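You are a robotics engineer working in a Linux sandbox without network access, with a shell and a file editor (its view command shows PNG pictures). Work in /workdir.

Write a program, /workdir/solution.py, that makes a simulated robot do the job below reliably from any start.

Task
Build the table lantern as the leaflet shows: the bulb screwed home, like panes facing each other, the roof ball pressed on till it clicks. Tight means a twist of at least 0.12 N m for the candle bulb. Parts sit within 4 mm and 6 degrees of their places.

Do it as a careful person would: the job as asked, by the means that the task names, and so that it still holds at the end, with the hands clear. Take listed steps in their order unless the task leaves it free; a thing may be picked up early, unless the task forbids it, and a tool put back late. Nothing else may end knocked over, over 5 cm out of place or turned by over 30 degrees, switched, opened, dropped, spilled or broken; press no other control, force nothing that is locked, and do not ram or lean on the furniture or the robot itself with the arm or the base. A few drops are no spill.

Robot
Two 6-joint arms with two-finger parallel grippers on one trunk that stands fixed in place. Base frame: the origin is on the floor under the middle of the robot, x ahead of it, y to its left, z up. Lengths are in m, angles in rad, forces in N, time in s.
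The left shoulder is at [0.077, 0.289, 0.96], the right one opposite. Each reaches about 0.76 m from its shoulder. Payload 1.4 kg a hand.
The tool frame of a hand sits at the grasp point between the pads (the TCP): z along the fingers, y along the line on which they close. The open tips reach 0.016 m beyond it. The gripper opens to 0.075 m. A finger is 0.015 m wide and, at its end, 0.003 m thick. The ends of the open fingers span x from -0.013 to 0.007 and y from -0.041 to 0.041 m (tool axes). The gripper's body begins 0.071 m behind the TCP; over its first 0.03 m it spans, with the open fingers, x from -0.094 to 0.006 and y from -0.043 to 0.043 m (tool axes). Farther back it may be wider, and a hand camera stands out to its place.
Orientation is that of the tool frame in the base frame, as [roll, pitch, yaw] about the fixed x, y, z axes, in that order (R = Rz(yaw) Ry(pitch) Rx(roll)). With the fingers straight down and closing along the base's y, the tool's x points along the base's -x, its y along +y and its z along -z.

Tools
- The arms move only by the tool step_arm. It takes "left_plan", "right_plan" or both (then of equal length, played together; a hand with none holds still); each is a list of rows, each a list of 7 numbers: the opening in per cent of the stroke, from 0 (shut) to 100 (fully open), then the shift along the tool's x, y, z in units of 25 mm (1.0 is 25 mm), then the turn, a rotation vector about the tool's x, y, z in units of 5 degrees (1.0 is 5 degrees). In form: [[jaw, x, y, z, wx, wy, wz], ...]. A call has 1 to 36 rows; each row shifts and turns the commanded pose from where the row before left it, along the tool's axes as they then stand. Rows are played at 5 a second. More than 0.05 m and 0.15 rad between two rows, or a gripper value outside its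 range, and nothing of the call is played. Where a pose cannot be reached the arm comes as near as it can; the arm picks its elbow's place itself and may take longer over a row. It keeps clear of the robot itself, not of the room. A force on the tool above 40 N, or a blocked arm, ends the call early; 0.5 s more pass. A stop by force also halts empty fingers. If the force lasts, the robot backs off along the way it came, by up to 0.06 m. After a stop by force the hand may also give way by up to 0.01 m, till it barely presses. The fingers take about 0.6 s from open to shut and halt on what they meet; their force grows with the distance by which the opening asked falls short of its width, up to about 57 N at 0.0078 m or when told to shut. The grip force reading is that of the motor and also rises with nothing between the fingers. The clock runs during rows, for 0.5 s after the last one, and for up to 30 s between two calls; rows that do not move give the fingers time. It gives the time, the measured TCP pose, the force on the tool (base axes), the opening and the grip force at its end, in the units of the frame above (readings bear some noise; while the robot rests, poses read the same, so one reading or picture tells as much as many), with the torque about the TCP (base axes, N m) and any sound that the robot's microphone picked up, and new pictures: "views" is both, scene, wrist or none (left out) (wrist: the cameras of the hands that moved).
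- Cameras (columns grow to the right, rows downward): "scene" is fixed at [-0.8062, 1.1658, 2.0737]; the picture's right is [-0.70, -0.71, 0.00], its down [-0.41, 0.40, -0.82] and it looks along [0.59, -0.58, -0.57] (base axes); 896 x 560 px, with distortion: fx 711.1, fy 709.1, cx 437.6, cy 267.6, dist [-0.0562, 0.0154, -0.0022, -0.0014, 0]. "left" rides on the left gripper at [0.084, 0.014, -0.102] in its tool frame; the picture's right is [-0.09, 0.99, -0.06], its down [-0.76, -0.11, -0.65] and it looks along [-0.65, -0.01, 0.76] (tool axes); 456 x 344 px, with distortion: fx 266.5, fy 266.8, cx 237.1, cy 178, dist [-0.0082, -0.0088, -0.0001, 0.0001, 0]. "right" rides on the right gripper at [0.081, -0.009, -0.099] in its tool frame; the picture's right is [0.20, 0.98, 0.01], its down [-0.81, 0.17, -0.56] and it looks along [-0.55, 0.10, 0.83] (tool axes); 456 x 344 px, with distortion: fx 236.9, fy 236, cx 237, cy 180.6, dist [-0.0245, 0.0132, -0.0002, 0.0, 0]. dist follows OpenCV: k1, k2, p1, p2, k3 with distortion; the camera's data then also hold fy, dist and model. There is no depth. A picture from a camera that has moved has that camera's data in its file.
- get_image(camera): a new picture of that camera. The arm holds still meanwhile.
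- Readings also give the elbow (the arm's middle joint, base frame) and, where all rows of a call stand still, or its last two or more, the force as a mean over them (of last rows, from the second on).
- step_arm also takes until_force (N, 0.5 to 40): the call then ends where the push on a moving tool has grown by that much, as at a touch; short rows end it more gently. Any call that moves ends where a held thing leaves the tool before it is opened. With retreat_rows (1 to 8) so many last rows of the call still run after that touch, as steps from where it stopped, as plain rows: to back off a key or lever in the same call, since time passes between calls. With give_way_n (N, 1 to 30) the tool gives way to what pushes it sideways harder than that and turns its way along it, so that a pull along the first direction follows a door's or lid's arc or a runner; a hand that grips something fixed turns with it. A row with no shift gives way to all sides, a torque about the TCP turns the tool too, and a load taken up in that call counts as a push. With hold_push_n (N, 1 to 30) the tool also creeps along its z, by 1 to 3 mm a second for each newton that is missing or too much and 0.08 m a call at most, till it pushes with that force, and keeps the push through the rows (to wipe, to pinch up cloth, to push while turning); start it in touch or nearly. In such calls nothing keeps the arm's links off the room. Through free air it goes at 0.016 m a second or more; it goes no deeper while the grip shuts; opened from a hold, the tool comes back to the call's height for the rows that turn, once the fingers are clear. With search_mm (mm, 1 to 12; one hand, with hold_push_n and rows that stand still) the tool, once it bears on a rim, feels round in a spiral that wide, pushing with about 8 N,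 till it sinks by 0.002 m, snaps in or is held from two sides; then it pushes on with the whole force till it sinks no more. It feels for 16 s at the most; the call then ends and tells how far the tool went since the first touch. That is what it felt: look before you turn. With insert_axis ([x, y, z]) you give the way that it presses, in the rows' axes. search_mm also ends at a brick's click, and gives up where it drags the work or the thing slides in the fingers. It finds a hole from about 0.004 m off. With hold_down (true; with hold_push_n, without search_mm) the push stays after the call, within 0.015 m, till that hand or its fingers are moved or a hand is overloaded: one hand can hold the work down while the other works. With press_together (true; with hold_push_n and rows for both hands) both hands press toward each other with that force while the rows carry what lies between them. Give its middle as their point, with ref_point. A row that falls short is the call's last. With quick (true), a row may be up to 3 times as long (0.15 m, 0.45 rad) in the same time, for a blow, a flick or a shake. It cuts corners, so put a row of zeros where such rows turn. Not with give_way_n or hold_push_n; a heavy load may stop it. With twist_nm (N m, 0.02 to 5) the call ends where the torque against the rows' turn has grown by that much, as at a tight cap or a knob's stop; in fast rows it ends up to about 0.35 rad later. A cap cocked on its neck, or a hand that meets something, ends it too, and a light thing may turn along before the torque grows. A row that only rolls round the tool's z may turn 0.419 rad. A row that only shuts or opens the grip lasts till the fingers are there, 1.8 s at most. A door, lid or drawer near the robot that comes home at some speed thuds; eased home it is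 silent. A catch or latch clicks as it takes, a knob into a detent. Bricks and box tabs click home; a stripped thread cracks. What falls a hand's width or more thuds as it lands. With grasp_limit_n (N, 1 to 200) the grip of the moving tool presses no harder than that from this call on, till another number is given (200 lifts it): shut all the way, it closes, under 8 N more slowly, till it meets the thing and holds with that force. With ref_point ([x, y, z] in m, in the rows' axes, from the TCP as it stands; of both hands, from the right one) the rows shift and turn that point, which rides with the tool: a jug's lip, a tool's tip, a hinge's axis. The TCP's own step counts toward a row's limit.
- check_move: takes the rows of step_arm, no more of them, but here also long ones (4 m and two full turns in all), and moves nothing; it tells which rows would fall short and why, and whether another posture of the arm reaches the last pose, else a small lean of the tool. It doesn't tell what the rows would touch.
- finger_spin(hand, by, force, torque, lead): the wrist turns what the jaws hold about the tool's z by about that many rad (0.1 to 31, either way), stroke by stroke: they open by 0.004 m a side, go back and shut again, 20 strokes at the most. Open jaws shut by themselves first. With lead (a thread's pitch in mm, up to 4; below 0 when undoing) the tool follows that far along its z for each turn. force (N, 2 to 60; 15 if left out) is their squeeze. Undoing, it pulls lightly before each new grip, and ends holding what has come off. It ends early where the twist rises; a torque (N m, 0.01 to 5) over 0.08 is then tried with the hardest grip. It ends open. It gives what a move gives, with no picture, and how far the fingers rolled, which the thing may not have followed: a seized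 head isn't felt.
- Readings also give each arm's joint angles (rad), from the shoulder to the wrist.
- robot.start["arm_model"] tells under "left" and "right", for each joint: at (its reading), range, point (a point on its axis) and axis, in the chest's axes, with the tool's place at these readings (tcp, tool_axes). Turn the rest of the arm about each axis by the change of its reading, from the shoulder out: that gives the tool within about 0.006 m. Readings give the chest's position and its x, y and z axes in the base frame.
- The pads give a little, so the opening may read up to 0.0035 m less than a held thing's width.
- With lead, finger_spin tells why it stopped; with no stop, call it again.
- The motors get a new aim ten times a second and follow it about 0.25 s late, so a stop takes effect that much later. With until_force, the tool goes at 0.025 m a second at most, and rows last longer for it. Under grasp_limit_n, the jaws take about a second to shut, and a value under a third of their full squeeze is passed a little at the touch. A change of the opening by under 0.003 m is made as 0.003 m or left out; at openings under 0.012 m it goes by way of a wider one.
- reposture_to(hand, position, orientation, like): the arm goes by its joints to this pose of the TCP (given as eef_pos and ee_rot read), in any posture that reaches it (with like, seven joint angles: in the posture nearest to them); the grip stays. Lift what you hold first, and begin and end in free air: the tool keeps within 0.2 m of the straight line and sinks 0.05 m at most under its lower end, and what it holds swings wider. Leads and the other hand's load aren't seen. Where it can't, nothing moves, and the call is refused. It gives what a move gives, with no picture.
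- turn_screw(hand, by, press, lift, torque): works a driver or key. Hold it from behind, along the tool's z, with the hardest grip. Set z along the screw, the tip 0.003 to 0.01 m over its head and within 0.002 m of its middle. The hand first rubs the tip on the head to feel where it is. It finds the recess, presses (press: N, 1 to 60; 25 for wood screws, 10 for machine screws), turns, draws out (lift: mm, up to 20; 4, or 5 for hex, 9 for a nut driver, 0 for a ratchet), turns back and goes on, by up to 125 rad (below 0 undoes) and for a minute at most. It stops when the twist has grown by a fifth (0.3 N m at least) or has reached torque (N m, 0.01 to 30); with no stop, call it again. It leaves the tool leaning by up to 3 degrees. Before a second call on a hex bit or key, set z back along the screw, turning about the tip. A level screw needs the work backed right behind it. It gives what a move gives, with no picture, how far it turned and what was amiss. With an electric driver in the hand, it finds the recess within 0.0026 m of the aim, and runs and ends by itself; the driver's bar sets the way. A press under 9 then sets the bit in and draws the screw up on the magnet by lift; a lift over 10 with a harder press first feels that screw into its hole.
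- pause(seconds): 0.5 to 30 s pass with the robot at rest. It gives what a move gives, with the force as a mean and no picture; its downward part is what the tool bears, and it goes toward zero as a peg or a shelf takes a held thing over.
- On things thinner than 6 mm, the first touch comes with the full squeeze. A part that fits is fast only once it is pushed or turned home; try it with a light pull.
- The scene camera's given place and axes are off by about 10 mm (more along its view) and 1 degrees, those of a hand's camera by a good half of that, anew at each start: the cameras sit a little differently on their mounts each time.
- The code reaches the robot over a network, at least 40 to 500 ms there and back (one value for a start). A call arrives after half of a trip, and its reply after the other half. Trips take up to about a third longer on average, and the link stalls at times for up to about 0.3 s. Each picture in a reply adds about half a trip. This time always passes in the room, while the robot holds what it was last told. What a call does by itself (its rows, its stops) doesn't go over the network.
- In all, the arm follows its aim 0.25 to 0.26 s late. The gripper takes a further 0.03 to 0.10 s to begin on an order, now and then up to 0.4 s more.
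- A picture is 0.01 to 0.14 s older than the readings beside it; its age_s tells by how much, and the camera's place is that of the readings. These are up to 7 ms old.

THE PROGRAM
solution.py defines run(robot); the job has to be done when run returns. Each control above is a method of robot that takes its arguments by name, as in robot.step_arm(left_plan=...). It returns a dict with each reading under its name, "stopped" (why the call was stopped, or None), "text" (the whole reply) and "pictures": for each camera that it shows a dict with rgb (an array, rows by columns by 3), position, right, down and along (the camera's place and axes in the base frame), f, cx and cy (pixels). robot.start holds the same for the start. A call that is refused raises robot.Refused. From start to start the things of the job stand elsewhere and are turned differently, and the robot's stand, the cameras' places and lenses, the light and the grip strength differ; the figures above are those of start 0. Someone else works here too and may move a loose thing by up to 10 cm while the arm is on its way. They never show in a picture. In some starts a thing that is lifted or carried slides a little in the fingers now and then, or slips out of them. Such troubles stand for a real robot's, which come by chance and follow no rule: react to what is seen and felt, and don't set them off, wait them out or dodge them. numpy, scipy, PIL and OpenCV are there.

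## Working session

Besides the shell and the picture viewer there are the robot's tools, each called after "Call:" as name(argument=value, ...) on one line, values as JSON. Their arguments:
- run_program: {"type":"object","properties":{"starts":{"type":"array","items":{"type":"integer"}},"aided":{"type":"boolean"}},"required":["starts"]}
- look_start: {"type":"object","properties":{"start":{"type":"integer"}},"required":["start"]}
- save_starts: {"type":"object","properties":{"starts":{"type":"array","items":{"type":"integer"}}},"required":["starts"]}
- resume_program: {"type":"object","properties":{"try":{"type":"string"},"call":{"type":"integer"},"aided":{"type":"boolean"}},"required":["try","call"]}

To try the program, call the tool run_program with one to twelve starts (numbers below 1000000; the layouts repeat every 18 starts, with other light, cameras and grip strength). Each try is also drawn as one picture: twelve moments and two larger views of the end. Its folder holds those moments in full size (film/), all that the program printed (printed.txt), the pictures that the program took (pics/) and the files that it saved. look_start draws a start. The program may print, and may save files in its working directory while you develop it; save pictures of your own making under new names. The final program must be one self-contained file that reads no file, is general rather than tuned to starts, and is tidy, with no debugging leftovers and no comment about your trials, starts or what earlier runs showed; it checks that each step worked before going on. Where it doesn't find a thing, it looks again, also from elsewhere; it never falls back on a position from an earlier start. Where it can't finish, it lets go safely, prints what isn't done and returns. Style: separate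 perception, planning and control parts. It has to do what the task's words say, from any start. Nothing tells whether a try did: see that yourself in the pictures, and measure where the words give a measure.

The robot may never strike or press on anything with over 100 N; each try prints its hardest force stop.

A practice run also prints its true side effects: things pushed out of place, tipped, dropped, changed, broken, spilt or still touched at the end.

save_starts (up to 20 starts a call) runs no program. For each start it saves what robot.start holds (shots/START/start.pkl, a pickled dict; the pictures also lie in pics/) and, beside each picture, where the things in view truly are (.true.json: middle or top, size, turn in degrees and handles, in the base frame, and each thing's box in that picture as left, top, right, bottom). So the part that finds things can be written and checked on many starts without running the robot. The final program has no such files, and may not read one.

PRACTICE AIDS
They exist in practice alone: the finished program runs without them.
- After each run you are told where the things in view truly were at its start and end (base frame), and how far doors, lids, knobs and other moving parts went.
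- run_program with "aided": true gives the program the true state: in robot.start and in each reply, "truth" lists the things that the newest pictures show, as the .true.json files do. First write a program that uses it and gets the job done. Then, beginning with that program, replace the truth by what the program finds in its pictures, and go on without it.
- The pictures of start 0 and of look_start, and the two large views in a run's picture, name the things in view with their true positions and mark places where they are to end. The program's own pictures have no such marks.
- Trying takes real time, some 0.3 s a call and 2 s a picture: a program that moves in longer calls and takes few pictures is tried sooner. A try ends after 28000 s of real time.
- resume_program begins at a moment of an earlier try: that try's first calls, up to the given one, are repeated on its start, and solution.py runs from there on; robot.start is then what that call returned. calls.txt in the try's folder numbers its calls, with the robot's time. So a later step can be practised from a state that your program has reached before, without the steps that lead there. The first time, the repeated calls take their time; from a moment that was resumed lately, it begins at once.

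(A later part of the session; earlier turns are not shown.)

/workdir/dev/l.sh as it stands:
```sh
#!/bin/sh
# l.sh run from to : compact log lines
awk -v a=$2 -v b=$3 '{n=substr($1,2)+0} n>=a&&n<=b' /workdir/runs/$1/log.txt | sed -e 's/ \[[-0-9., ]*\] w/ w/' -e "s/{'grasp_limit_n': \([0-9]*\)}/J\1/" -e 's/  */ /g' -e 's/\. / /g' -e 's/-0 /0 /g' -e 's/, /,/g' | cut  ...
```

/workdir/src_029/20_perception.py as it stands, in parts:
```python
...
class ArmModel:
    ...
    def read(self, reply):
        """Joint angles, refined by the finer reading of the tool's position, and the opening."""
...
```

```bash
cd /workdir && cat src/40_control.py; ls runs/030_start53 runs/030_start53/film | head -40
```

```text
# ==================================================================================================
# Control
# ==================================================================================================

class Drive:
    """Moves the arms. Aims lead the wanted joint angles by the lag that friction and loads cause."""

    LAG = np.array([3, 8, 5, 3, 4, 4]) * 1e-3
    STIFFNESS = np.array([80, 80, 80, 12, 10, 10])
    PARKED = np.array([-0.35, 0, 1.6, 1.25, 1.57, 0])

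    def __init__(self, robot, world):
        self.robot, self.world, self.reply = robot, world, robot.start
        self.aims = {side: arm.joints for side, arm in world.arms.items()}
        self.jaws = {side: arm.width for side, arm in world.arms.items()}
        self.drift = {side: np.zeros(6) for side in SIDES}
        self.loads = {side: 0.0 for side in SIDES}
        self.clicked = False

    def take(self, reply):
        self.reply = reply
        self.clicked |= bool(re.search("heard:.*(click|snap)", reply["text"]))
        self.world.take_readings({side: arm.read(reply) for side, arm in self.world.arms.items()})

    def picture(self, side):
        return Picture(side, self.robot.get_image(camera=side)["pictures"][side], self.world.readings)

    def tool(self, side):
        return self.world.pose(self.world.arms[side].hand)

    def posture(self, side, pose):
        arm = self.world.arms[side]
        return arm.kinematics.inverse(pose @ invert(arm.hand.local))

    def reaches(self, side, pose):
        return self.world.arms[side].room(self.posture(side, pose)) > -0.02

    def bias(self, side, joints, push=0.0):
        """How far the aim has to lie beyond a posture to bear the load and to push down."""
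        kinematics = self.world.arms[side].kinematics
        levers = kinematics.jacobian(joints, kinematics.forward(joints)[:3, 3])[2]
        return self.drift[side] + levers * (self.loads[side] - push) / self.STIFFNESS

    def lead(self, side):
        joints = self.world.arms[side].joints
        return self.aims[side] - self.bias(side, joints) - joints

    def send(self, side, aims, first_jaws=None, **options):
        """Plays joint aims as rows, the first half with first_jaws; tells whether all were played."""
        arm = self.world.arms[side]
        if not np.isfinite(aims).all():
            raise Setback("the %s arm is at the end of its reach" % side)
        aims = np.clip(aims, arm.kinematics.low + 0.005, arm.kinematics.high - 0.005)
        jaws = np.full(len(aims), self.jaws[side], float)
        if first_jaws is not None:
            jaws[:len(aims) // 2] = first_jaws
        for chunk in np.array_split(np.arange(len(aims)), (len(aims) - 1) // 36 + 1):
            poses = arm.kinematics.forward(np.r_[[self.aims[side]], aims[chunk]])
            steps = np.array([to_vector(step) for step in invert(poses[:-1]) @ poses[1:]])
            rows = np.c_[np.clip(100 * jaws[chunk] / STROKE, 0, 100), steps / spread(25, 25, 5, 5)].tolist()
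            self.take(self.robot.step_arm(**{side + "_plan": rows}, **options))
            self.aims[side] = aims[chunk[-1]]
            if self.reply["stopped"] or "out of reach" in self.reply["text"]:
                self.aims[side], self.drift[side] = arm.joints, np.zeros(6)
                return False
        return True

    def follow(self, side, way, **options):
        """Moves through true joint angles, one row each."""
        arm = self.world.arms[side]
        last, lead, aims = arm.joints, self.lead(side), []
        for reading in map(arm.reading_for, way):
            move = reading - last
            wanted = np.sign(move) * self.LAG
            rate = np.where((wanted - lead) * move > 0, self.LAG / 0.8e-3, 0.5)
            lead = lead + np.clip(wanted - lead, -rate * abs(move), rate * abs(move))
            aims.append(reading + lead + self.bias(side, reading))
            last = reading
        aims[:0] = np.linspace(self.aims[side], aims[0], 5 if len(aims) < 3 else 3)[1:-1]
        return self.send(side, np.array(aims + aims[-1:]), **options)

    def glide(self, side, goal, speed=0.06, **options):
        """Moves the tool in a straight line."""
        way = self.posture(side, straight(self.tool(side), goal, speed / 5, 0.08))
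        if not self.reaches(side, goal) or not np.isfinite(way).all():
            raise Setback("the %s arm is at the end of its reach" % side)
        return self.follow(side, way, **options)

    def settle(self, side, goal, tolerance):
        """Glides to a pose, again and again till the tool is near enough."""
        for _ in range(4):
            if distance(self.tool(side), goal) > tolerance and self.reaches(side, goal):
                self.glide(side, goal)

    def travel(self, side, goal, opening=SHUT):
        """Moves the tool to a pose by a free way; empty jaws take on the opening meanwhile."""
        arm, space = self.world.arms[side], Space(self.world, side, opening=opening)
        waypoints = np.array(space.route(arm.true_joints(), self.posture(side, goal)))
        way = []
        for start, end in zip(waypoints, waypoints[1:]):
            count = int(max(joint_distance(start, end) / 0.018, abs(end - start).max() / 0.06)) + 3
            while True:
                shares = (1 - np.cos(np.linspace(0, np.pi, count))) / 4 + np.linspace(0, 0.5, count)
                leg = start + np.outer(shares, end - start)
                poses = arm.kinematics.forward(leg)
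                steps = np.array([to_vector(step) for step in invert(poses[:-1]) @ poses[1:]])
                if (norm(steps.reshape(-1, 2, 3), axis=2) < (0.033, 0.11)).all():
                    break
                count += 2
            way += list(leg[1:])
        narrower = self.jaws[side]
        if not self.world.held_by(side):
            narrower, self.jaws[side] = min(narrower, opening), opening
        if not self.follow(side, way, first_jaws=narrower):
            raise Setback("the %s arm was stopped on its way: %s" % (side, self.reply["stopped"]))
        self.note_drift(side)

    def note_drift(self, side):
        """In free air, a lag beyond what friction explains comes from a load or from a stray aim."""
        lead = self.lead(side)
        self.drift[side] = self.drift[side] + lead - np.clip(lead, -1.8 * self.LAG, 1.8 * self.LAG)

    def hoist(self, side, goal):
        """Lifts the tool to a pose, allowing for more weight as long as it stays below."""
        for _ in range(4):
            self.glide(side, goal, 0.04)
            short = (goal - self.tool(side))[2, 3]
            if short < 4 * MM:
                return
            self.loads[side] += min(150 * short, 1.5)

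    def park(self, side):
        """Gets an arm out of the other's way, unless it bears something heavy."""
        arm = self.world.arms[side]
        if joint_distance(arm.true_joints(), self.PARKED) > 0.04 and self.loads[side] < 7:
            self.travel(side, arm.kinematics.forward(self.PARKED))

    def push(self, side, force):
        """Pushes straight down from where the tool is; with no force, the arm relaxes there."""
        joints = self.world.arms[side].joints
        for share in (1, 0) if force else (0,):
            aim = joints + self.bias(side, joints, share * force)
            ramp = np.linspace(self.aims[side], aim, int(joint_distance(self.aims[side], aim) / 0.008) + 4)
            if not self.send(side, np.r_[ramp[1:], [aim] * (1 + 2 * share)]):
                break

    def bear(self, side, load):
        """Takes up a weight, or gives it up."""
        self.loads[side] = load
        self.push(side, 0)

    def set_jaws(self, side, width, force=200):
        self.jaws[side] = width
        self.send(side, np.array([self.aims[side]] * 3), grasp_limit_n=force)
        return self.world.arms[side].width
runs/030_start53:
aft.pkl
calls.txt
ck0.pkl
ck1.pkl
ck10.pkl
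ck14.pkl
ck2.pkl
ck3.pkl
ck4.pkl
ck5.pkl
ck6.pkl
ck7.pkl
ck8.pkl
ck9.pkl
film
film.png
log.txt
moves.pkl
pics
printed.txt
rec.pkl
solution.py

runs/030_start53/film:
00_0s.png
01_42s.png
02_112s.png
03_162s.png
04_240s.png
05_351s.png
06_450s.png
07_629s.png
08_863s.png
09_1070s.png
10_1255s.png
11_1412s.png
```

View /workdir/runs/030_start53/film.png

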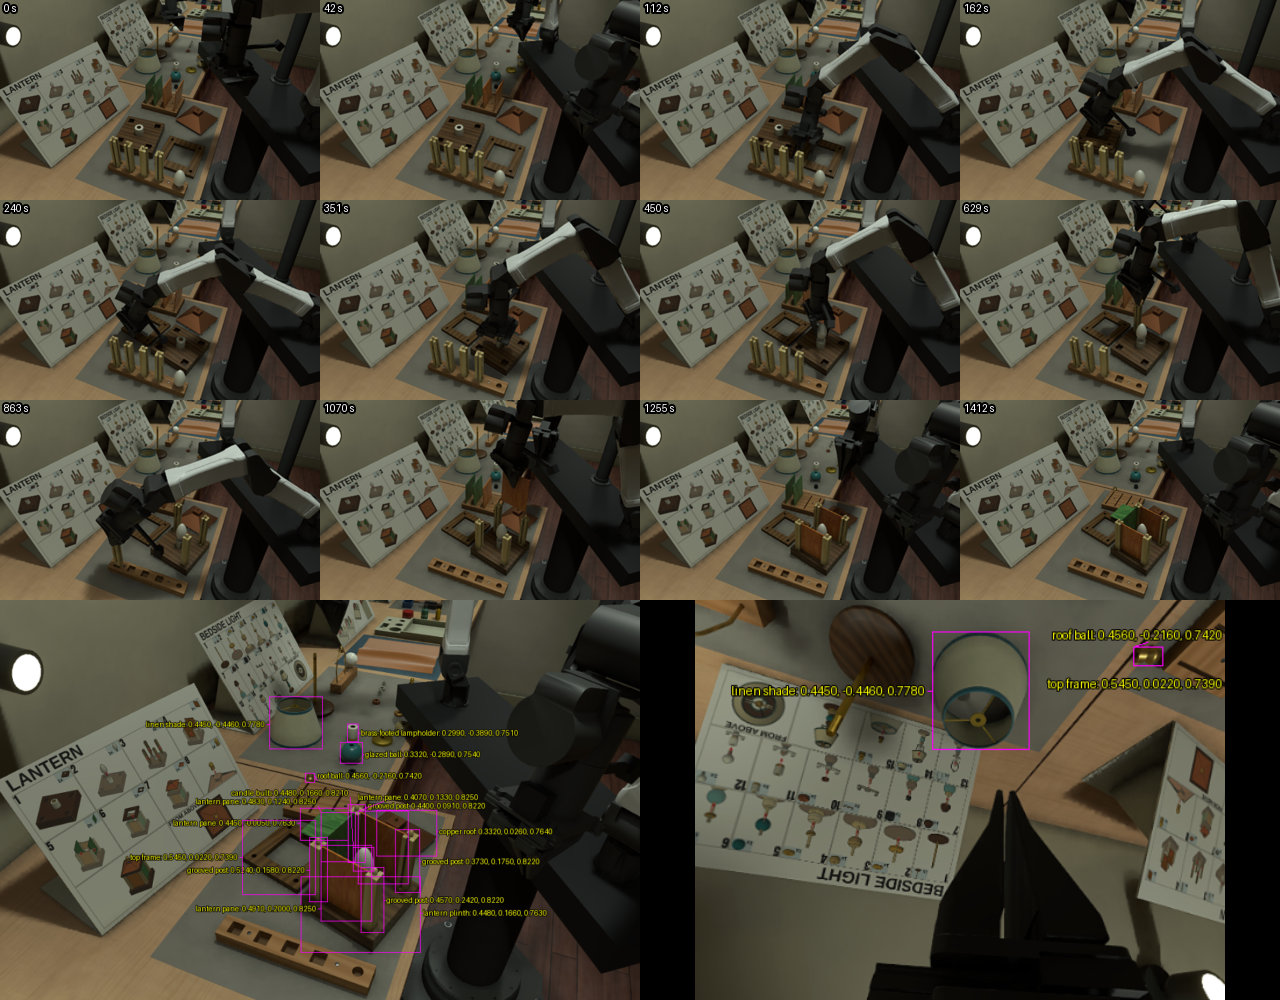

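```bash
cd /workdir && W=170 dev/l.sh 030_start53 515 545; grep -n "" runs/030_start53/calls.txt | sed -n 525,536p | cut -c1-260
```

```text
[515] look l scen 0.80/320 pane 0.76/31 d[-0.6 0 0.1 0 -0.1 -0.1]
[515] SITS pane True [ 1.5 0.1 -0.2 0.1 -0.1 0.6] TRUTH [0.483,0.124,0.825] est-true [-6 -6 -4.] yaw 38.0 tilt 0
[515] STEP 10 green pane 2 cpu 82
[515] REACH pane right cost 1.6 [ 10.3 0 106.1 0 127.5 0 ] tilt 52 w 3.1
[516]  l 24 t1322 [ 336.1 405.3 1033.6] [-2.7,-1.3,-1.9] w4.2 0.0
[517]  r 34 t1331 [ 460.4 -79.1 1074.5] [4.3,2.4,2.6] w21.1 0.0
[518]  r 33 t1338 [ 442.9 -141.6 871.4] [0.7,0.1,1.7] w21.1 0.0
[519] look r scen 0.79/491 pane 0.94/86 d[ 0 0 0 0 0 -0.]
[520]  r 5 t1340 [ 445 -139 874.4] [0.7,0.2,-1.0] w21.1 0.0
[521]  r 5 t1342 [ 447.4 -139 876.1] [-0.1,-0.1,-0.3] w21.1 0.1
[522]  r 6 t1344 [ 464.6 -107.5 844 ] [-2.8,-1.9,0.9] w21.1 0.1
[523] look r scen 0.86/467 pane 0.86/91 d[ 0 0 0 0 0 0.]
[524]  r 5 t1346 [ 458.9 -103.4 842.9] [4.8,-0.2,-1.4] w21.1 0.0
[525]  r 5 t1348 [ 460.3 -104.9 845.1] [0.7,0.6,-2.2] w21.1 0.1
[526]  r 5 t1350 [ 462.3 -103 849.5] [1.5,0.3,-2.1] w21.1 0.0
[527]  r 5 t1351 [ 462.9 -104 850.6] [0.0,0.8,-3.1] w21.1 0.1
[527] grasp err [ 1 -0.3 0.4 -0.3 0.2 0.1] TRUTH [0.463,-0.119,0.797] est-true [-10 -6 -4.] yaw 54.0 tilt 3
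[528]  r 3 J200 t1353 [ 464.1 -103.2 851.4] [2.9,1.5,0.0] w2.1 59.8
[529]  r 5 t1354 [ 463.5 -102.7 850.8] [-3.1,-0.4,0.5] w2.1 60.4
[530]  r 6 t1356 [ 460.8 -105.6 872 ] [-0.6,0.7,-2.7] w2.1 59.9
[531]  r 6 t1358 [ 462.3 -102.9 878.9] [1.6,0.1,-1.9] w2.1 60.1
[532] look r scen 0.84/486 pane 0.86/95 d[-0.2 0.3 -0.2 0.2 0.2 0 ]
[532] in hand [ 0.2 0 -0.4 -0.1 0.3 0.1]
[532] PLACE pane on plinth [410 203.4 761.3 0.2 0.8 37.2]
[533]  r 33 t1362 [483.7 -96.1 979.6] [1.0,-1.3,-0.8] w0.0 45.4 !!stopped in row 12 (right hand): the held thing left the tool; the commanded pose is now the measured one
[533] SETBACK the right arm was stopped on its way: stopped in row 12 (right hand): the held thing left the tool; the commanded pose is now the measured one
[534]  r 4 t1364 [483.7 -96.1 979.6] [-0.4,-0.6,-0.5] w0.0 45.4
[534] SETBACK the pane slipped out of the fingers
[535]  r 27 t1373 [ 414.2 -158.1 1179.2] [0.3,-0.7,1.4] w4.1 0.1
[536]  r 26 t1379 [ 387.6 -147.7 869.2] [-4.4,-0.4,1.0] w4.1 0.0
[537] look r scen 0.75/642 LOST:pane
[538]  r 21 t1386 [367.5 -90.7 912.6] [-2.9,-2.7,0.4] w4.1 0.1
[539]  r 21 t1390 [432.2 -9.5 871.8] [-3.9,-3.0,0.1] w4.1 0.1
[540] look r scen 0.75/680 LOST:pane
[541]  r 19 t1396 [387.6 -49.4 868.4] [-1.8,-1.7,0.3] w4.1 0.1
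[542] look r scen 0.81/445 LOST:pane
[542] choose pane 0.65 0.54 0.60 0.36 -> 52.7 [ 608.1 -187.3 727.2 44.2 100 99.2]
[542] SETBACK neither arm can bring the pane to its place
[542] SETBACK neither arm can bring the pane to its place
[542] SETBACK neither arm can bring the pane to its place
[542] SETBACK neither arm can bring the pane to its place
[542] SETBACK neither arm can bring the pane to its place
[542] SETBACK neither arm can bring the pane to its place
[542] SETBACK neither arm can bring the pane to its place
[542] SETBACK neither arm can bring the pane to its place
[542] STEP 14 clearing the hands cpu 94
[543]  r 22 t1407 [ 424.6 -249.2 973.6] [5.6,1.6,1.1] w4.1 0.1
[544]  r 21 t1412 [ 346.7 -400.4 1041.7] [2.8,0.0,1.4] w4.1 0.0
525:525 1347.7 s step_arm
526:526 1349.5 s step_arm
527:527 1351.2 s step_arm
528:528 1352.7 s step_arm
529:529 1354.4 s step_arm
530:530 1356.3 s step_arm
531:531 1358.2 s step_arm
532:532 1358.5 s get_image
533:533 1362.5 s step_arm
534:534 1364.1 s step_arm
535:535 1373.0 s step_arm
536:536 1379.0 s step_arm
```

```bash
cd /workdir && for d in runs/02[0-9]_start* runs/030_start*; do f=$d/log.txt; [ -f $f ] || f=$d/printed.txt; if grep -q "left the tool\|slipped" $f 2>/dev/null; then echo "== $d"; grep -B12 "left the tool" $f | grep "REACH\|left the tool\|PLACE" | cut -c1-130; grep slipped $f | cut -c1-100; fi; done; ls runs | tr '\n' ' '
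```

```text
== runs/028_start10
[178]    . l 33 {'twist_nm': 0.2} t541 [418.1  40.6 826.6] [-1.9, 0.8, -1.4] [-0.04, -0.09, 0.08] w18.0 2.0 !!stopped in row 19 (l
== runs/028_start12
[382] REACH plinth right cost 0.4 [  0.    0.   52.5 155.9  90.   -0. ] tilt 1 w 29.7
[391]    . r 6  t1246 [417.  -48.7 821.8] [0.3, -0.4, -1.4] [-0.05, -0.07, 0.01] w0.0 39.4 !!stopped in row 6 (right hand): the he
[392] SETBACK the plinth slipped out of the fingers
== runs/029_start33
[52] PLACE plinth on table [305.3 -10.2 739.7   0.1   0.2  90. ]
[53]    . r 20  t174 [543.2 -17.7 913.6] [0.7, 1.0, 0.1] [0.06, -0.01, -0.03] w0.0 44.5 !!stopped in row 6 (right hand): the held 
[53] SETBACK the right arm was stopped on its way: stopped in row 6 (right hand): the held thing left the tool; the commanded pose
[523] PLACE roof on plinth [304.2 -13.9 905.3  -0.1   0.4  -0.1]
[524]    . r 29  t1438 [ 320.9 -231.4  939.3] [0.1, -0.1, 0.5] [-0.01, 0.02, 0.02] w0.0 39.8 !!stopped in row 18 (right hand): the
[524] SETBACK the right arm was stopped on its way: stopped in row 18 (right hand): the held thing left the tool; the commanded po
[54] SETBACK the plinth slipped out of the fingers
[525] SETBACK the roof slipped out of the fingers
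== runs/030_start45
[58] PLACE plinth on table [412.8  76.1 733.5   0.1   0.3  75. ]
[59]    . r 34  t186 [619.5  11.8 994.5] [-0.8, 0.3, -1.6] [0.01, -0.06, -0.01] w0.0 40.5 !!stopped in row 10 (right hand): the he
[59] SETBACK the right arm was stopped on its way: stopped in row 10 (right hand): the held thing left the tool; the commanded pos
[60] SETBACK the plinth slipped out of the fingers
== runs/030_start50
[35] PLACE frame on plinth [504.4  55.  774.5  -0.2   0.4 -69.1]
[36]    . r 25  t136 [372.8  63.7 843.4] [0.7, -0.1, -0.1] [-0.01, 0.01, 0.04] w0.0 45.7 !!stopped in row 7 (right hand): the held
[36] SETBACK the right arm was stopped on its way: stopped in row 7 (right hand): the held thing left the tool; the commanded pose
[37] SETBACK the frame slipped out of the fingers
== runs/030_start53
[532] PLACE pane on plinth [410.  203.4 761.3   0.2   0.8  37.2]
[533]    . r 33  t1362 [483.7 -96.1 979.6] [1.0, -1.3, -0.8] [-0.01, -0.02, 0.02] w0.0 45.4 !!stopped in row 12 (right hand): the 
[533] SETBACK the right arm was stopped on its way: stopped in row 12 (right hand): the held thing left the tool; the commanded po
[534] SETBACK the pane slipped out of the fingers
002_start7 003_start3 004_start10 004_start3 005_start15 006_start0 007_start0 008_start0 009_start0 010_start0 011_start0 012_start0 013_start0 014_start0 015_start0 016_start0 017_start0 018_start0 019_start0 020_start0 021_start0 022_start0 023_start0 024_start0 025_start0 025_start1 025_start10 025_start11 025_start2 025_start3 025_start4 025_start5 025_start6 025_start7 025_start8 025_start9 026_start12 026_start13 026_start14 026_start15 026_start16 026_start17 027_start1 027_start13 027_start2 027_start9 028_start0 028_start1 028_start10 028_start12 028_start2 028_start3 028_start4 028_start5 028_start6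 028_start7 028_start8 028_start9 029_start19 029_start21 029_start25 029_start27 029_start28 029_start29 029_start30 029_start31 029_start32 029_start33 029_start34 029_start35 030_start36 030_start38 030_start40 030_start41 030_start42 030_start44 030_start45 030_start46 030_start48 030_start50 030_start51 030_start53 
```

```bash
cd /workdir && cat src/25_search.py
```

```text
def level_grain(light, _):
    return edge_grain(light)


def upright_grain(light, outward):
    """How clearly edges run straight away from the camera, as upright ones do when laid flat."""
    return (edge_grain(light) * doubled(unit(outward) * (1, -1))).sum(2, keepdims=True)


def brass_and_grain(light, _):
    """How much a small patch gleams and is yellower than its surroundings, and the edge grain."""
    def opened(image, radius):
        return cv2.morphologyEx(image, cv2.MORPH_OPEN, disc(radius))

    yellow, bright = np.log(light[..., :2].min(2) / light[..., 2]), np.log(light.sum(2))
    gleam = np.minimum(cv2.dilate(bright - opened(bright, 3), disc(3)), 1)
    return np.dstack([gleam * np.clip(opened(yellow, 1) - opened(yellow, 6), 0, 0.4), edge_grain(light)])


def disc(radius):
    return cv2.getStructuringElement(cv2.MORPH_ELLIPSE, (2 * radius + 1,) * 2)


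def correlate(image, template):
    padded = np.pad(image, [(len(template) // 2,) * 2] * 2 + [(0, 0)])
    return cv2.matchTemplate(padded, template.astype(np.float32), cv2.TM_CCORR)


class Search:
    """Finds things on the table in a set of pictures, by what they look like from above."""

    CELL, ORIGIN, SHAPE = 3 * MM, np.array([0.06, -0.69]), (248, 420)

    def __init__(self, world, pictures):
        self.world, self.pictures = world, pictures
        self.spots = np.dstack(np.indices(self.SHAPE)) * self.CELL + self.ORIGIN

    def each(self, pictures=None):
        """The pictures, with the arms set back to where they were for each."""
        now = self.world.readings
        for picture in self.pictures if pictures is None else pictures:
            self.world.take_readings(picture.readings)
            yield picture
        self.world.take_readings(now)

    def plane(self, level):
        return np.dstack([self.spots, self.world.table_height(*self.spots.T).T + level])

    def from_above(self, levels, feature, ignore=()):
        """The mean of a feature over the pictures, each laid flat at levels above the table."""
        total, count = 0, 0.7 * len(levels)
        planes = [self.plane(level) for level in levels]
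        for picture in self.each():
            view = self.world.view_of(picture)
            for points in planes:
                coarse = points[2::4, 2::4]
                seen = self.world.visible(picture, coarse.reshape(-1, 3), ignore)
                seen = seen.reshape(coarse.shape[:2]) & (unit(view[:3, 3] - coarse)[..., 2] > 0.35)
                seen = np.kron(seen, np.ones((4, 4), np.float32))[..., None]
                pixels = picture.project(apply(invert(view), points).astype(np.float32))
                total = total + seen * feature(sample(picture.light, pixels), self.spots - view[:2, 3])
                count = count + seen
        return (total / count).astype(np.float32)

    def cues(self, body, rest):
        """Pairs of a map and of template rows (point, direction) for level and for upright edges."""
        world, family, rows = self.world, self.world.family(body), []
        for part in family:
            pose = rest @ invert(world.pose(body)) @ world.pose(part)
            points, steps, weights = part.shape.outline(to_local(pose, (8, 8, 100)) / world.scale)
            if part is not body and part.kind == "pane":    # its lean in the rack is not known yet
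                points = points + np.outer(points[:, 2] * np.sin(np.arange(len(points))), (0, 0.09, 0))
            edges = np.c_[apply(pose, points * world.scale), unit(steps) @ pose[:3, :3].T]
            rows.append(edges[weights > 0.5])
        rows = np.concatenate(rows)
        upright = rows[abs(rows[:, 5]) > 0.9]
        cues, levels = [], np.round(rows[:, 2] / (8 * MM))
        for level in np.unique(levels):
            layer = rows[(levels == level) & (abs(rows[:, 5]) < 0.4)]
            if len(layer) > min(24, len(rows) / 4) + 0.2 * len(upright):
                cues.append((self.from_above([layer[:, 2].mean()], level_grain, family), layer))
        if len(upright) > 0.4 * len(rows):
            heights = np.quantile(upright[:, 2], (0.3, 0.5, 0.7, 0.9))
            cues.append((self.from_above(heights, upright_grain, family), upright))
        return cues

    def peaks(self, scores, count, least):
        cells = np.argwhere((scores >= cv2.dilate(scores, disc(5))) & (scores > least))
        return sorted(map(tuple, cells), key=lambda cell: -scores[cell])[:count]

    def ball_places(self, ball):
        """Poses of the ball, lying or standing, at the roundest brass spot among the kit."""
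        maps = self.from_above([BALL_RADIUS * self.world.scale], brass_and_grain, [ball])
        near, wide = (cv2.GaussianBlur(maps[..., 0], (0, 0), blur) for blur in (2, 7))
        offsets = np.dstack(np.indices((15, 15))) - 7
        ring = doubled(unit(offsets)[..., ::-1]) * np.exp(-(norm(offsets, axis=2, keepdims=True) - 4) ** 2 / 2)
        roundness = correlate(maps[..., 1:], ring / 60)
        scores = np.maximum(near - 0.8 * wide, 0) * roundness
        scores /= 1 + (norm(self.spots - self.world.ground.mean(0), axis=2) / 0.45) ** 6
        rests = np.r_[turn("z", np.arange(18) * 20 * DEG) @ LYING_BALL, [np.eye(4)]]
        return [pose for cell in self.peaks(scores, 1, 0.02)
                for pose in shift(*self.spots[cell]) @ self.world.metric(rests)]

    def places(self, body, rest=np.eye(4), sizes=(1,), count=4):
        """The likeliest poses of a body that lies as in rest, but for its place and yaw."""
        rest = self.world.metric(rest)
        cues = self.cues(body, rest)
        reach = int(max(norm(rows[:, :2], axis=1).max() for _, rows in cues) * 1.1 / self.CELL) + 2
        best, yaws = np.zeros(self.SHAPE), np.zeros(self.SHAPE)
        for size, yaw in itertools.product(sizes, np.arange(0, period_of(body.kind), 2.5 / reach)):
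            score, swing = 1, turn("z", yaw)[:2, :2].T
            for grain, rows in cues:
                template = np.zeros((2 * reach + 1, 2 * reach + 1, grain.shape[2]), np.float32)
                cells = np.round(rows[:, :2] @ swing * size / self.CELL).astype(int) + reach
                np.add.at(template, tuple(cells.T),
                          doubled(rows[:, 3:5] @ swing * (1, -1)) if grain.shape[2] == 2 else 1)
                score *= np.maximum(correlate(grain, template / len(rows)), 0.02)
            yaws[score > best] = yaw
            best = np.maximum(best, score)
        return [shift(*self.spots[cell]) @ turn("z", yaws[cell]) @ rest
                for cell in self.peaks(best, count, 0.3 * best.max())]

    def fit(self, bodies, most=None, least=0.5):
        """Fits bodies to the pictures, beginning with those that show most of them."""
        world = self.world
        amounts = {picture: sum(len(mark.points) for mark in world.marks(picture, bodies))
                   / norm((world.view_of(picture) - world.pose(bodies[0]))[:3, 3])
                   for picture in self.each()}
        order = sorted(filter(amounts.get, self.pictures), key=amounts.get, reverse=True)[:most]
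        return pooled([match for picture in self.each(order)
                       for match in world.try_fit(picture, bodies, least).values()])

    def choose(self, body, poses, deviations, least=0.6, most=4):
        """Puts a body in the one of these poses that the pictures bear out best, if any is."""
        before = best = self.world.snapshot()
        evidence = 0
        for pose in poses:
            self.world.put(body, body.parent, pose, deviations)
            panes = self.lean_panes(body) if body.kind == "pane rack" else []
            match = self.fit(telling(self.world, body) + panes, most, 0.7 * least)
            if match.share > least and (match.share - 0.75 * least) * match.amount > evidence:
                best, evidence = self.world.snapshot(), (match.share - 0.75 * least) * match.amount
            self.world.restore(before)
        self.world.restore(best)
        return evidence

    def lean_panes(self, rack):
        """Finds against which side of its slot each pane in the rack leans."""
        panes = self.world.all("pane", rack)
        for pane in panes:
            upright = PANE_SLOTS[abs(PANE_SLOTS - pane.local)[:, 0, 3].argmin()]
            self.choose(pane, upright @ turn("x", np.array([-3, 3]) * DEG), IN_SLOT["pane"] / 3, 0.3, 3)
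        return panes

    def redness(self, pane):
        """The log of red over green on a pane's face."""
        x, z = grid(np.linspace(-35, 35, 6), np.linspace(30, 108, 6))
        colours = [np.ones((1, 3))]
        for picture in self.each():
            points = apply(self.world.pose(pane), np.c_[x, 0 * x, z] * self.world.scale)
            points = points[self.world.visible(picture, points, [pane])]
            if len(points):
                colours.append(picture.colours(apply(invert(self.world.view_of(picture)), points)))
        red, green, _ = np.concatenate(colours).T + 3
        return np.median(np.log(red / green))


def note_grooves(world, picture, post):
    """Adds what a picture shows of dark stripes on a post's faces to the evidence for its grooves."""
    z, y = grid(np.linspace(25, 130, 22), np.arange(-8, 9))
    view = world.view_of(picture)
    for face, pose in enumerate(world.pose(post) @ QUARTER_TURNS):
        eye = to_local(pose, view[:3, 3]) - (0, 0, 0.08)
        facing = unit(eye[:2])[0]
        pixels_wide = min(0.02 * picture.focal[0] * facing / norm(eye), 20)
        if pixels_wide > 5:
            points = apply(pose, np.c_[0 * y + POST_HALF, y, z] * world.scale)
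            seen = world.visible(picture, points[y % 8 == 0]).reshape(22, -1).all(1)
            shades = np.log(picture.colours(apply(invert(view), points)).mean(1) + 5).reshape(22, -1)[seen]
            if len(shades) >= 5:
                shade = np.median(shades - shades.mean(1, keepdims=True), 0)
                darkness = max(min(shade[:i - 2].max(), shade[i + 3:].max()) - shade[i] for i in range(5, 12))
                post.grooves[face] += (pixels_wide - 5) * np.clip(darkness - 0.2, -0.12 * (facing > 0.5), 0.5)


def groove_certainty(post):
    """For both pairs of opposite faces, how clear it is which of the two has the groove."""
    return abs(post.grooves[:2] - post.grooves[2:])


def turn_to_grooves(world, post):
    """Turns a post's model so that its grooves are where they were seen; tells whether it had to."""
    post.shape = SHAPES["post"]
    turns = int(np.argmax(np.roll(post.grooves, 2) + np.roll(post.grooves, 1)))
    if turns:
        post.grooves = np.roll(post.grooves, -turns)
        world.put(post, post.parent, post.local @ QUARTER_TURNS[turns], IN_SLOT["post"])
    return bool(turns)


ON_TABLE = spread(4, 0, 0, 2)
ROLLING = spread(2.5, 0.2, 0, 10)
IN_SLOT = {"post": spread(0.4, 0.3, 0.3, 1), "bulb": spread(1, 0.5, 4, 0),
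           "pane": spread(0.7, 0.3, 3, 0.5) * (1, 1, 1, 0.03, 1, 1)}
RESTS = {"post": [shift(z=POST_HALF) @ turn("y", QUARTER) @ shift(z=-POST_LENGTH / 2)],
         "pane": [shift(z=1.5) @ turn("x", QUARTER) @ shift(z=-PANE_HEIGHT / 2)],
         "frame": shift(z=[0, PLINTH_TOP]),
         "bulb": [shift(z=16) @ turn("y", 76 * DEG) @ shift(z=-42)]}


def lay_out_kit(world):
    """Adds all things of the kit to the estimate, without places."""
    things = {kind: world.add(kind, world.table, np.eye(4), ON_TABLE)
              for kind in ("frame", "plinth", "roof", "post rack", "pane rack", "ball")}
    for body in things.values():
        body.lost = True
    for post, pane in zip(POST_SLOTS, PANE_SLOTS):
        world.add("post", things["post rack"], post, IN_SLOT["post"]).shape = SHAPES["plain post"]
        world.add("pane", things["pane rack"], pane, IN_SLOT["pane"])


def find_anchor(search):
    """Finds a first part in a single picture and aligns all other pictures by it."""
    world = search.world
    for picture, kind in itertools.product(search.pictures, ("frame", "plinth")):
        single, body, before = Search(world, [picture]), world.one(kind), world.snapshot()
        poses = single.places(body, sizes=(0.91, 1, 1.09), count=1)
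        if single.choose(body, poses, spread(30, 0, 0, 3), 0.75) > 30:
            search.fit([body], least=0.75)
            if search.fit([body], least=0.65).share > 0.7:
                return True
        world.restore(before)
    return False


def refit(search):
    """Fits all that has been found together, with a fresh prior."""
    search.world.reset_spreads(lambda body: IN_SLOT.get(body.kind, spread(8, 0, 0, 1)))
    search.fit([body for body in search.world.placed() if body.in_kit and body.kind not in ROUND_KINDS])


def find_large_things(search):
    """Finds the parts that lie on the table and the two racks; tells whether all are there."""
    world = search.world
    things = [body for body in world.bodies if body.parent is world.table and body.kind != "ball"]
    for _ in range(2 * find_anchor(search)):
        if all([locate(search, body) for body in things if body.lost]):
            return True
        refit(search)
    return False


def refine_kit(search):
    """Makes out what stands in the racks."""
    world = search.world
    world.add("bulb", world.one("post rack"), BULB_SLOT, IN_SLOT["bulb"])
    search.lean_panes(world.one("pane rack"))
    refit(search)
    search.fit(world.all("bulb"), 4, 0.3)
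    for post in world.all("post"):
        for picture in search.each():
            note_grooves(world, picture, post)
    for rank, pane in enumerate(sorted(world.all("pane"), key=search.redness)):
        pane.colour = "green" if rank < 2 else "amber"
    for body in world.placed():
        if body.parent is world.table:
            world.note_ground(body)


def locate(search, body):
    """Finds a thing anew, where it was thought to be or anywhere on the table."""
    world = search.world
    if body.parent is not world.table:
        if search.choose(body, [body.local], spread(2, 2, 3, 3) if body.depth else 3 * ON_TABLE, least_share(body)):
            return True
        world.hand_over(body, world.table)
        body.depth, body.seated, body.fast = 0, False, False
    if body.kind == "ball":
        return bool(search.choose(body, search.ball_places(body), ROLLING, 0.3, 6))
    poses = [pose for rest in RESTS.get(body.kind, [np.eye(4)]) for pose in search.places(body, rest)]
    if body.kind == "pane rack":        # the panes' lean leaves its place along the row in doubt
        poses = [pose @ shift(x * MM) for pose in poses[:2] for x in range(-8, 9, 4)]
        return bool(search.choose(body, poses, spread(1.5, 0, 0, 1.5), least_share(body)))
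    return bool(search.choose(body, poses, ON_TABLE, least_share(body) + 0.1))


def telling(world, body):
    """A thing and those parts in it whose edges show clearly whether it is in its place."""
    return [part for part in riders(world, body) if part is body or part.kind not in ("pane",) + ROUND_KINDS]


def riders(world, body):
    """A thing and the parts that are known to sit in it."""
    return [body] + [part for part in world.family(body)
                     if part is not body and not part.lost and world.mover(part) is world.mover(body)]


def verdict(world, body, matches):
    return pooled([matches[part] for part in telling(world, body) if part in matches])


def least_share(body):
    """How much of its edges a thing has to show if it is where it is thought to be."""
    return {"pane": 0.35, "bulb": 0.4}.get(body.kind, 0.48)


def track(world, picture, body):
    """Fits a thing and what it bears; if the edges aren't there, it allows for ever more motion."""
    if world.holder(body):
        motion, good, telling_amount = sliding(body), 0.88, 10
    else:
        motion = ON_TABLE if world.lies_loose(body) else spread(1, 1, 1, 1)
        good, telling_amount = least_share(body) + 0.2, 20
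    before, best, kept = world.snapshot(), Match(-1, 0), None
    for allowance in (0, 1, 3.5):
        world.loosen(body, motion * allowance)
        match = verdict(world, body, world.fit(picture, riders(world, body)))
        if match.share > best.share + 0.04 + (0.3 + 0.1 * allowance) / np.sqrt(match.amount + 1):
            best, kept = match, world.snapshot()
        world.restore(before)
        if best.share > good or best.amount < telling_amount:
            break
    if best.share > least_share(body) and best.amount > 6:
        world.restore(kept)
        body.lost = False
    return best


def sliding(body):
    """How a part may shift between the pads."""
    swivel = 3 if body.kind in ROUND_KINDS else 0.5
    return np.array([1.5 * MM, 0.3 * MM, 1.5 * MM, swivel * DEG, (1 + swivel) * DEG, swivel * DEG])


def missing(body, match):
    return match.amount > (8 if body.kind == "ball" else 30) and match.share < least_share(body)


def observe(world, picture, focus=()):
    """Takes a picture into the estimate and marks as lost what it shows to be gone."""
    things = [body for body in world.placed() if world.lies_loose(body) and body not in focus]
    scenery = [part for thing in things for part in riders(world, thing)
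               if part.kind not in ROUND_KINDS and not set(part.chain()) & set(focus)]
    matches = world.try_fit(picture, scenery)
    for thing in things:
        match = verdict(world, thing, matches)
        if thing.parent in focus or match.amount > 50 and missing(thing, match):
            match = track(world, picture, thing)
            thing.lost = match.amount > 50 and match.share < 0.75 * least_share(thing)
    for body in focus:
        matches[body] = track(world, picture, body)
    for post in world.all("post"):
        if post in matches and matches[post].share > least_share(post):
            note_grooves(world, picture, post)
    return matches
```

```bash
cd /workdir && cat dev/hooks.py | head -150; cat > dev/slides.py <<'E'
import re,sys,glob
import numpy as np
for d in sorted(glob.glob('/workdir/runs/'+sys.argv[1]+'_start*')):
    out=[]
    try: L=open(d+'/log.txt').read().splitlines()
    except: continue
    for l in L:
        m=re.match(r'\[(\d+)\]\s+look (\w).*? (\w+) ([\d.]+)/(\d+) d\[(.*?)\]',l)
        if m:
            v=np.array(m.group(6).split(),float)
            if np.linalg.norm(v[:3])>4.5: out.append('%s:%s%s'%(m.group(1),m.group(3),np.round(v[:3]).astype(int).tolist()))
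        if 'slipped' in l: out.append('SLIP'+l[:6])
    print(d[-11:],' '.join(out)[:420].replace(', ',','))
E
python dev/slides.py '0[23][90]'
```

```text
# ---- DEV HOOKS
import pickle,time,base64,zlib,traceback,json
np.set_printoptions(precision=2,suppress=True,linewidth=190)
REC=[];CALLS=[0];T00=time.time()
def say(*a):
    with open('log.txt','a') as f: print('[%d]'%CALLS[0],*a,file=f)
def dump_world(w):
    B=w.bodies
    def one(k,v):
        if v is None: return v
        if k=='parent': return B.index(v)
        if k=='origin': return (B.index(v[0]),)+tuple(v[1:])
        if k=='grasp': return tuple(v)
        if k=='shape': return [n for n in SHAPES if SHAPES[n] is v][0]
        return v.copy() if isinstance(v,np.ndarray) else v
    return dict(scale=w.scale,cov=w.covariance.copy(),ground=w.ground,readings=w.readings,
        bodies=[{k:one(k,v) for k,v in b.__dict__.items()} for b in B],
        arms={s:dict(errors=a.errors.copy(),joints=a.joints,levers=a.levers,width=a.width) for s,a in w.arms.items()})
def load_world(start,d):
    w=World(start);n=len(w.bodies)
    w.bodies+=[Body(b['kind'],None,None,None) for b in d['bodies'][n:]]
    for b,e in zip(w.bodies,d['bodies']):
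        b.__dict__.update(e);b.parent=None if e['parent'] is None else w.bodies[e['parent']];b.shape=SHAPES[e.get('shape',b.kind)]
        if b.origin: b.origin=Seat(w.bodies[b.origin[0]],*b.origin[1:])
        if b.grasp: b.grasp=Grasp(*b.grasp)
    w.scale,w.covariance,w.ground,w.readings,w.cache=d['scale'],d['cov'].astype(float),d['ground'],d['readings'],{}
    for s,a in w.arms.items(): a.__dict__.update({k:np.copy(v) if k!='width' else v for k,v in d['arms'][s].items()})
    return w
def slim(start,truth=False):
    s={k:v for k,v in start.items() if k!='pictures' and (truth or k!='truth')}
    s['pictures']={c:{k:v for k,v in p.items() if k!='rgb'} for c,p in start['pictures'].items()};return s
class Spy:
    def __init__(s,robot): s._r=robot;s.start=robot.start;s.Refused=robot.Refused;s.world=None;s.truth=None
    def __getattr__(s,name):
        def f(**k):
            try: r=getattr(s._r,name)(**k)
            except s.Refused as e: say('REFUSED',e);raise
            CALLS[0]+=1
            side=k.get('hand') or k.get('camera') or ('left' if 'left_plan' in k else 'right')
            if name not in('check_move','get_image'):
                extra=[l for l in r['text'].split('\n') if l and not l.startswith(('left_','right_','chest','t:','truth')) and 'allow a turn' not in l and 'stops so far' not in l]
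                say('   .',side[0],len(k.get(side+'_plan',[])),{a:(np.round(b,2).tolist() if not isinstance(b,(str,bool)) else b) for a,b in k.items() if 'plan' not in a and a!='hand'} or '','t%.0f'%r['t'],np.round(np.array(r[side+'_eef_pos'])*1e3,1),r[side+'_ft_force'],r[side+'_wrist_torque'],'w%.1f'%(r[side+'_gripper_width']*1e3),r[side+'_grip_force'],*['!!'+e for e in extra])
                with open('moves.pkl','ab') as o: pickle.dump((CALLS[0],name,k,{a:b for a,b in r.items() if a not in('pictures','truth')},dict(s.drive.aims)),o)
            if r.get('pictures'):
                d=dump_world(s.world);d['cov']=d['cov'].astype(np.float32);s.truth=r.get('truth')
                with open('rec.pkl','ab') as o: pickle.dump((CALLS[0],slim(r,True),d),o)
            return r
        return f
def vec(p): return np.round(to_vector(p)/np.repeat([MM,DEG],3),1)
def tl(T): return round((np.pi-lean_of(T))/DEG)
/020_start0 
029_start19 457:pane[-4,0,-1]
029_start21 
029_start25 587:ball[0,-5,-1]
029_start27 630:ball[-7,0,2] 639:ball[0,3,-4] 661:ball[1,0,-9] 667:ball[8,1,1] 668:ball[-14,1,-11] 671:ball[13,-1,2] 672:ball[-12,3,0] 682:ball[1,7,0] 713:ball[5,-1,0]
029_start28 
029_start29 340:post[-1,7,2] 343:post[1,-6,-2] 352:post[-1,8,3] 357:post[0,-9,-2]
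029_start30 414:pane[4,0,-6]
029_start31 
029_start32 482:pane[-8,5,-3] 487:pane[12,0,1] 781:ball[10,-3,2] 786:ball[-9,2,-2] 789:ball[-2,-3,-4] 812:ball[12,4,2] 814:ball[-7,1,3] 816:ball[-4,-4,-2] 828:ball[12,4,2]
029_start33 SLIP[54] S 132:bulb[3,-5,1] SLIP[525]  628:ball[12,-4,1] 633:ball[-5,-1,4] 646:ball[-11,6,-2] 667:ball[-4,2,0] 699:ball[-3,3,-2]
029_start34 
029_start35 
030_start36 
030_start38 57:plinth[-6,1,4] 60:plinth[5,2,5]
030_start40 296:post[4,1,-10] 408:pane[2,-4,-2] 412:pane[4,2,-4] 475:pane[-2,1,-6] 575:roof[0,0,-5]
030_start41 
030_start42 56:frame[4,-4,1] 246:post[0,0,-6] 358:pane[-5,-1,-3] 437:pane[-6,-1,-4] 440:pane[7,1,-2] 626:ball[-1,-4,-7]
030_start44 
030_start45 SLIP[60] S 565:pane[2,1,-4]
030_start46 57:plinth[1,-5,0]
030_start48 319:post[6,2,2] 322:post[-6,-1,0] 387:post[-1,4,0] 392:post[0,-7,1]
030_start50 SLIP[37] S 274:post[-4,0,-6] 277:post[-7,-1,-2] 970:pane[-5,-1,-4] 1407:ball[0,-8,-2]
030_start51 
030_start53 280:post[7,0,-2] 365:post[0,5,-1] SLIP[534] 
```

```bash
cd /workdir && grep "SITS\|STEP\|REACH\|SETBACK" runs/030_start50/log.txt | sed -n 8,75p | cut -c1-170 | sed 's/  */ /g'
```

```text
[68] REACH plinth left cost 0.5 [ 0. 0. 51.9 -20.9 158.8 3.7] tilt 19 w 29.4
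[95] SITS plinth True [ 1.8 0.9 0. 0. 0. -0.1] TRUTH [0.339, -0.023, 0.773] est-true [-3. -5. -1.] yaw 91.0 tilt 0
[95] REACH frame left cost 1.4 [ -14.7 -53.1 20.5 -175.7 0. 39. ] tilt 24 w 27.4
[120] SITS frame True [-1.3 1.1 0. 0. 0. 0. ] TRUTH [0.518, 0.031, 0.75] est-true [ -2. -10. -4.] yaw 98.0 tilt 0
[120] STEP 2 screwing the bulb home cpu 52
[120] REACH bulb left cost 0.5 [ 0. 0. 49. 166.3 68.9 -0. ] tilt 1 w 33.3
[149] SITS bulb True [ 0.2 -0.2 3.1 -0.3 0.2 -0.3] TRUTH [0.339, -0.023, 0.836] est-true [-2. -5. -1.] yaw 76.0 tilt 0
[149] REACH bulb right cost 0.0 [ 0.5 0.4 42. -162.8 76.8 0. ] tilt 1 w 33.3
[220] STEP 3 post 1 cpu 57
[220] REACH post left cost 0.6 [ 0. 0. 105.7 -119.3 119.3 15.7] tilt 14 w 19.6
[255] SITS post True [ 0.1 -0.4 0.6 0.3 0.4 -0.2] TRUTH [0.289, -0.075, 0.828] est-true [-3. -3. -1.] yaw -179.0 tilt 0
[255] STEP 4 post 2 cpu 61
[255] REACH post left cost 0.4 [ 0. 0. 105.7 -179.6 0. 11.8] tilt 6 w 19.6
[292] SITS post True [ 0.4 -0.2 0.3 0.2 0.1 -0.5] TRUTH [0.287, 0.027, 0.828] est-true [-1. -4. -1.] yaw 91.0 tilt 0
[292] STEP 5 post 3 cpu 65
[292] REACH post left cost 0.4 [ 0. 0. 105.7 0. 172.5 0. ] tilt 6 w 19.6
[328] SITS post True [ 0. -0.2 0.4 -0.1 -0. -0. ] TRUTH [0.388, 0.029, 0.828] est-true [-0. -6. -3.] yaw 1.0 tilt 0
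[328] STEP 6 post 4 cpu 68
[328] REACH post left cost 0.7 [ 0. 0. 121.4 0. 157.5 0. ] tilt 22 w 19.6
[363] SITS post True [ 0.4 0.2 0.4 -0.1 -0.1 0. ] TRUTH [0.391, -0.072, 0.828] est-true [-3. -7. -4.] yaw -89.0 tilt 0
[363] STEP 7 amber pane 1 cpu 75
[363] REACH pane right cost 0.9 [ 0. 0. 100.3 -176.5 0. 35.1] tilt 23 w 2.9
[406] SITS pane True [-0.2 -0.2 0.1 0.1 0.5 0.4] TRUTH [0.339, -0.073, 0.832] est-true [-3. -5. -4.] yaw -178.0 tilt 0
[406] STEP 8 amber pane 2 cpu 79
[406] REACH pane right cost 0.7 [ 0. 0. 88.7 -176.5 0. 35.1] tilt 23 w 2.9
[440] SETBACK the pane does not go all the way down
[461] SITS pane False [ 2.8 -2.8 7. -0.7 1.8 0.2] TRUTH [0.323, 0.025, 0.838] est-true [-1. -4. -4.] yaw 1.0 tilt 3
[461] SETBACK the pane does not sit where it should
[461] REACH pane left cost 0.6 [ 0. 0. 88.7 -176.5 0. 35.1] tilt 23 w 2.9
[496] SITS pane True [1.1 0.7 0.8 0.6 0.3 0. ] TRUTH [0.328, 0.024, 0.832] est-true [-3. -5. -4.] yaw 1.0 tilt 0
[496] STEP 9 green pane 1 cpu 87
[496] REACH pane right cost 0.6 [ 9.8 0. 88.7 -178.5 0. 23.5] tilt 15 w 2.9
[553] SETBACK the pane does not go in
[597] SETBACK the pane does not go in
[617] SITS pane True [-1. -0.7 0.2 0.4 0.5 -0.2] TRUTH [0.425, -0.204, 0.805] est-true [-5. -6. -7.] yaw 92.0 tilt 1
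[617] REACH pane right cost 0.7 [ 0. 0. 100.4 -176.5 0. 35.1] tilt 23 w 2.9
[673] SETBACK the pane does not go in
[715] SETBACK the pane does not go in
[757] SETBACK the pane does not go in
[776] SITS pane True [ 0. 0.7 -0.3 -2.5 0.6 0.1] TRUTH [0.429, -0.205, 0.805] est-true [-5. -6. -8.] yaw 92.0 tilt 3
[776] REACH pane right cost 0.9 [ 0. 0. 100.3 -176.5 0. 35.1] tilt 23 w 2.9
[830] SETBACK the pane does not go in
[872] SETBACK the pane does not go in
[914] SETBACK the pane does not go in
[933] SITS pane True [ 1.7 -0.3 -0.2 1.8 -0.1 0.3] TRUTH [0.424, -0.205, 0.805] est-true [-5. -7. -7.] yaw 92.0 tilt 2
[933] REACH pane right cost 0.7 [ 0. 0. 100.3 -176.5 0. 35.1] tilt 22 w 2.9
[988] SETBACK the pane does not go in
[1040] SITS pane True [-0.7 -0.2 0.3 -0.9 0.1 0.5] TRUTH [0.277, -0.028, 0.832] est-true [-1. -3. -4.] yaw 90.0 tilt 1
[1040] STEP 10 green pane 2 cpu 125
[1040] REACH pane right cost 0.4 [ 0. 0. 88.6 -176.5 0. 35.1] tilt 23 w 2.9
[1096] SETBACK the pane does not go in
[1140] SETBACK the pane does not go in
[1160] SITS pane True [1.3 0. 0.8 4.8 0.4 0.2] TRUTH [0.422, -0.205, 0.805] est-true [-6. -7. -7.] yaw -88.0 tilt 5
[1160] REACH pane right cost 0.4 [ 0. 0. 88.6 -176.5 0. 35.1] tilt 23 w 2.9
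[1216] SETBACK the pane does not go in
[1261] SETBACK the pane does not go in
[1304] SITS pane True [0.8 0.8 1.8 0.5 0.8 0.6] TRUTH [0.38, -0.026, 0.832] est-true [-2. -8. -5.] yaw -89.0 tilt 0
[1304] STEP 11 the top frame cpu 146
[1304] REACH frame left cost 1.4 [ -53. 0. 20.1 -107.3 107.3 33.8] tilt 35 w 27.4
[1336] SITS frame True [ 0.2 -1. 0.1 -0. 0.1 -0.5] TRUTH [0.328, -0.027, 0.896] est-true [-1. -5. -6.] yaw -180.0 tilt 0
[1336] STEP 12 the roof cpu 149
[1336] REACH roof right cost 0.4 [ 0. 0. 53.8 -116.4 116.4 20.5] tilt 20 w 29.4
[1367] SITS roof True [-1.3 0.3 0.9 0. 0.1 -0.3] TRUTH [0.327, -0.027, 0.925] est-true [ 1. -5. -4.] yaw -90.0 tilt 0
[1367] STEP 13 pressing the roof ball on cpu 152
[1377] REACH ball right cost 1.9 [-11.7 0. 12.8 0. 70. 0. ] tilt 24 w 19.8
[1407] SITS ball True [ 0.2 0.3 2.1 -0.3 -0. 0. ] TRUTH [0.343, -0.19, 0.753] est-true [-7. -4. -6.] yaw -123.0 tilt 85
[1413] REACH ball right cost 1.9 [-12.4 0. 22.8 0. 115. 0. ] tilt 22 w 19.8
[1457] SITS ball True [ 0.8 0.2 1.4 -1. -1.4 1.1] TRUTH [0.327, -0.027, 0.963] est-true [ 2. -6. -6.] yaw -86.0 tilt 0
```

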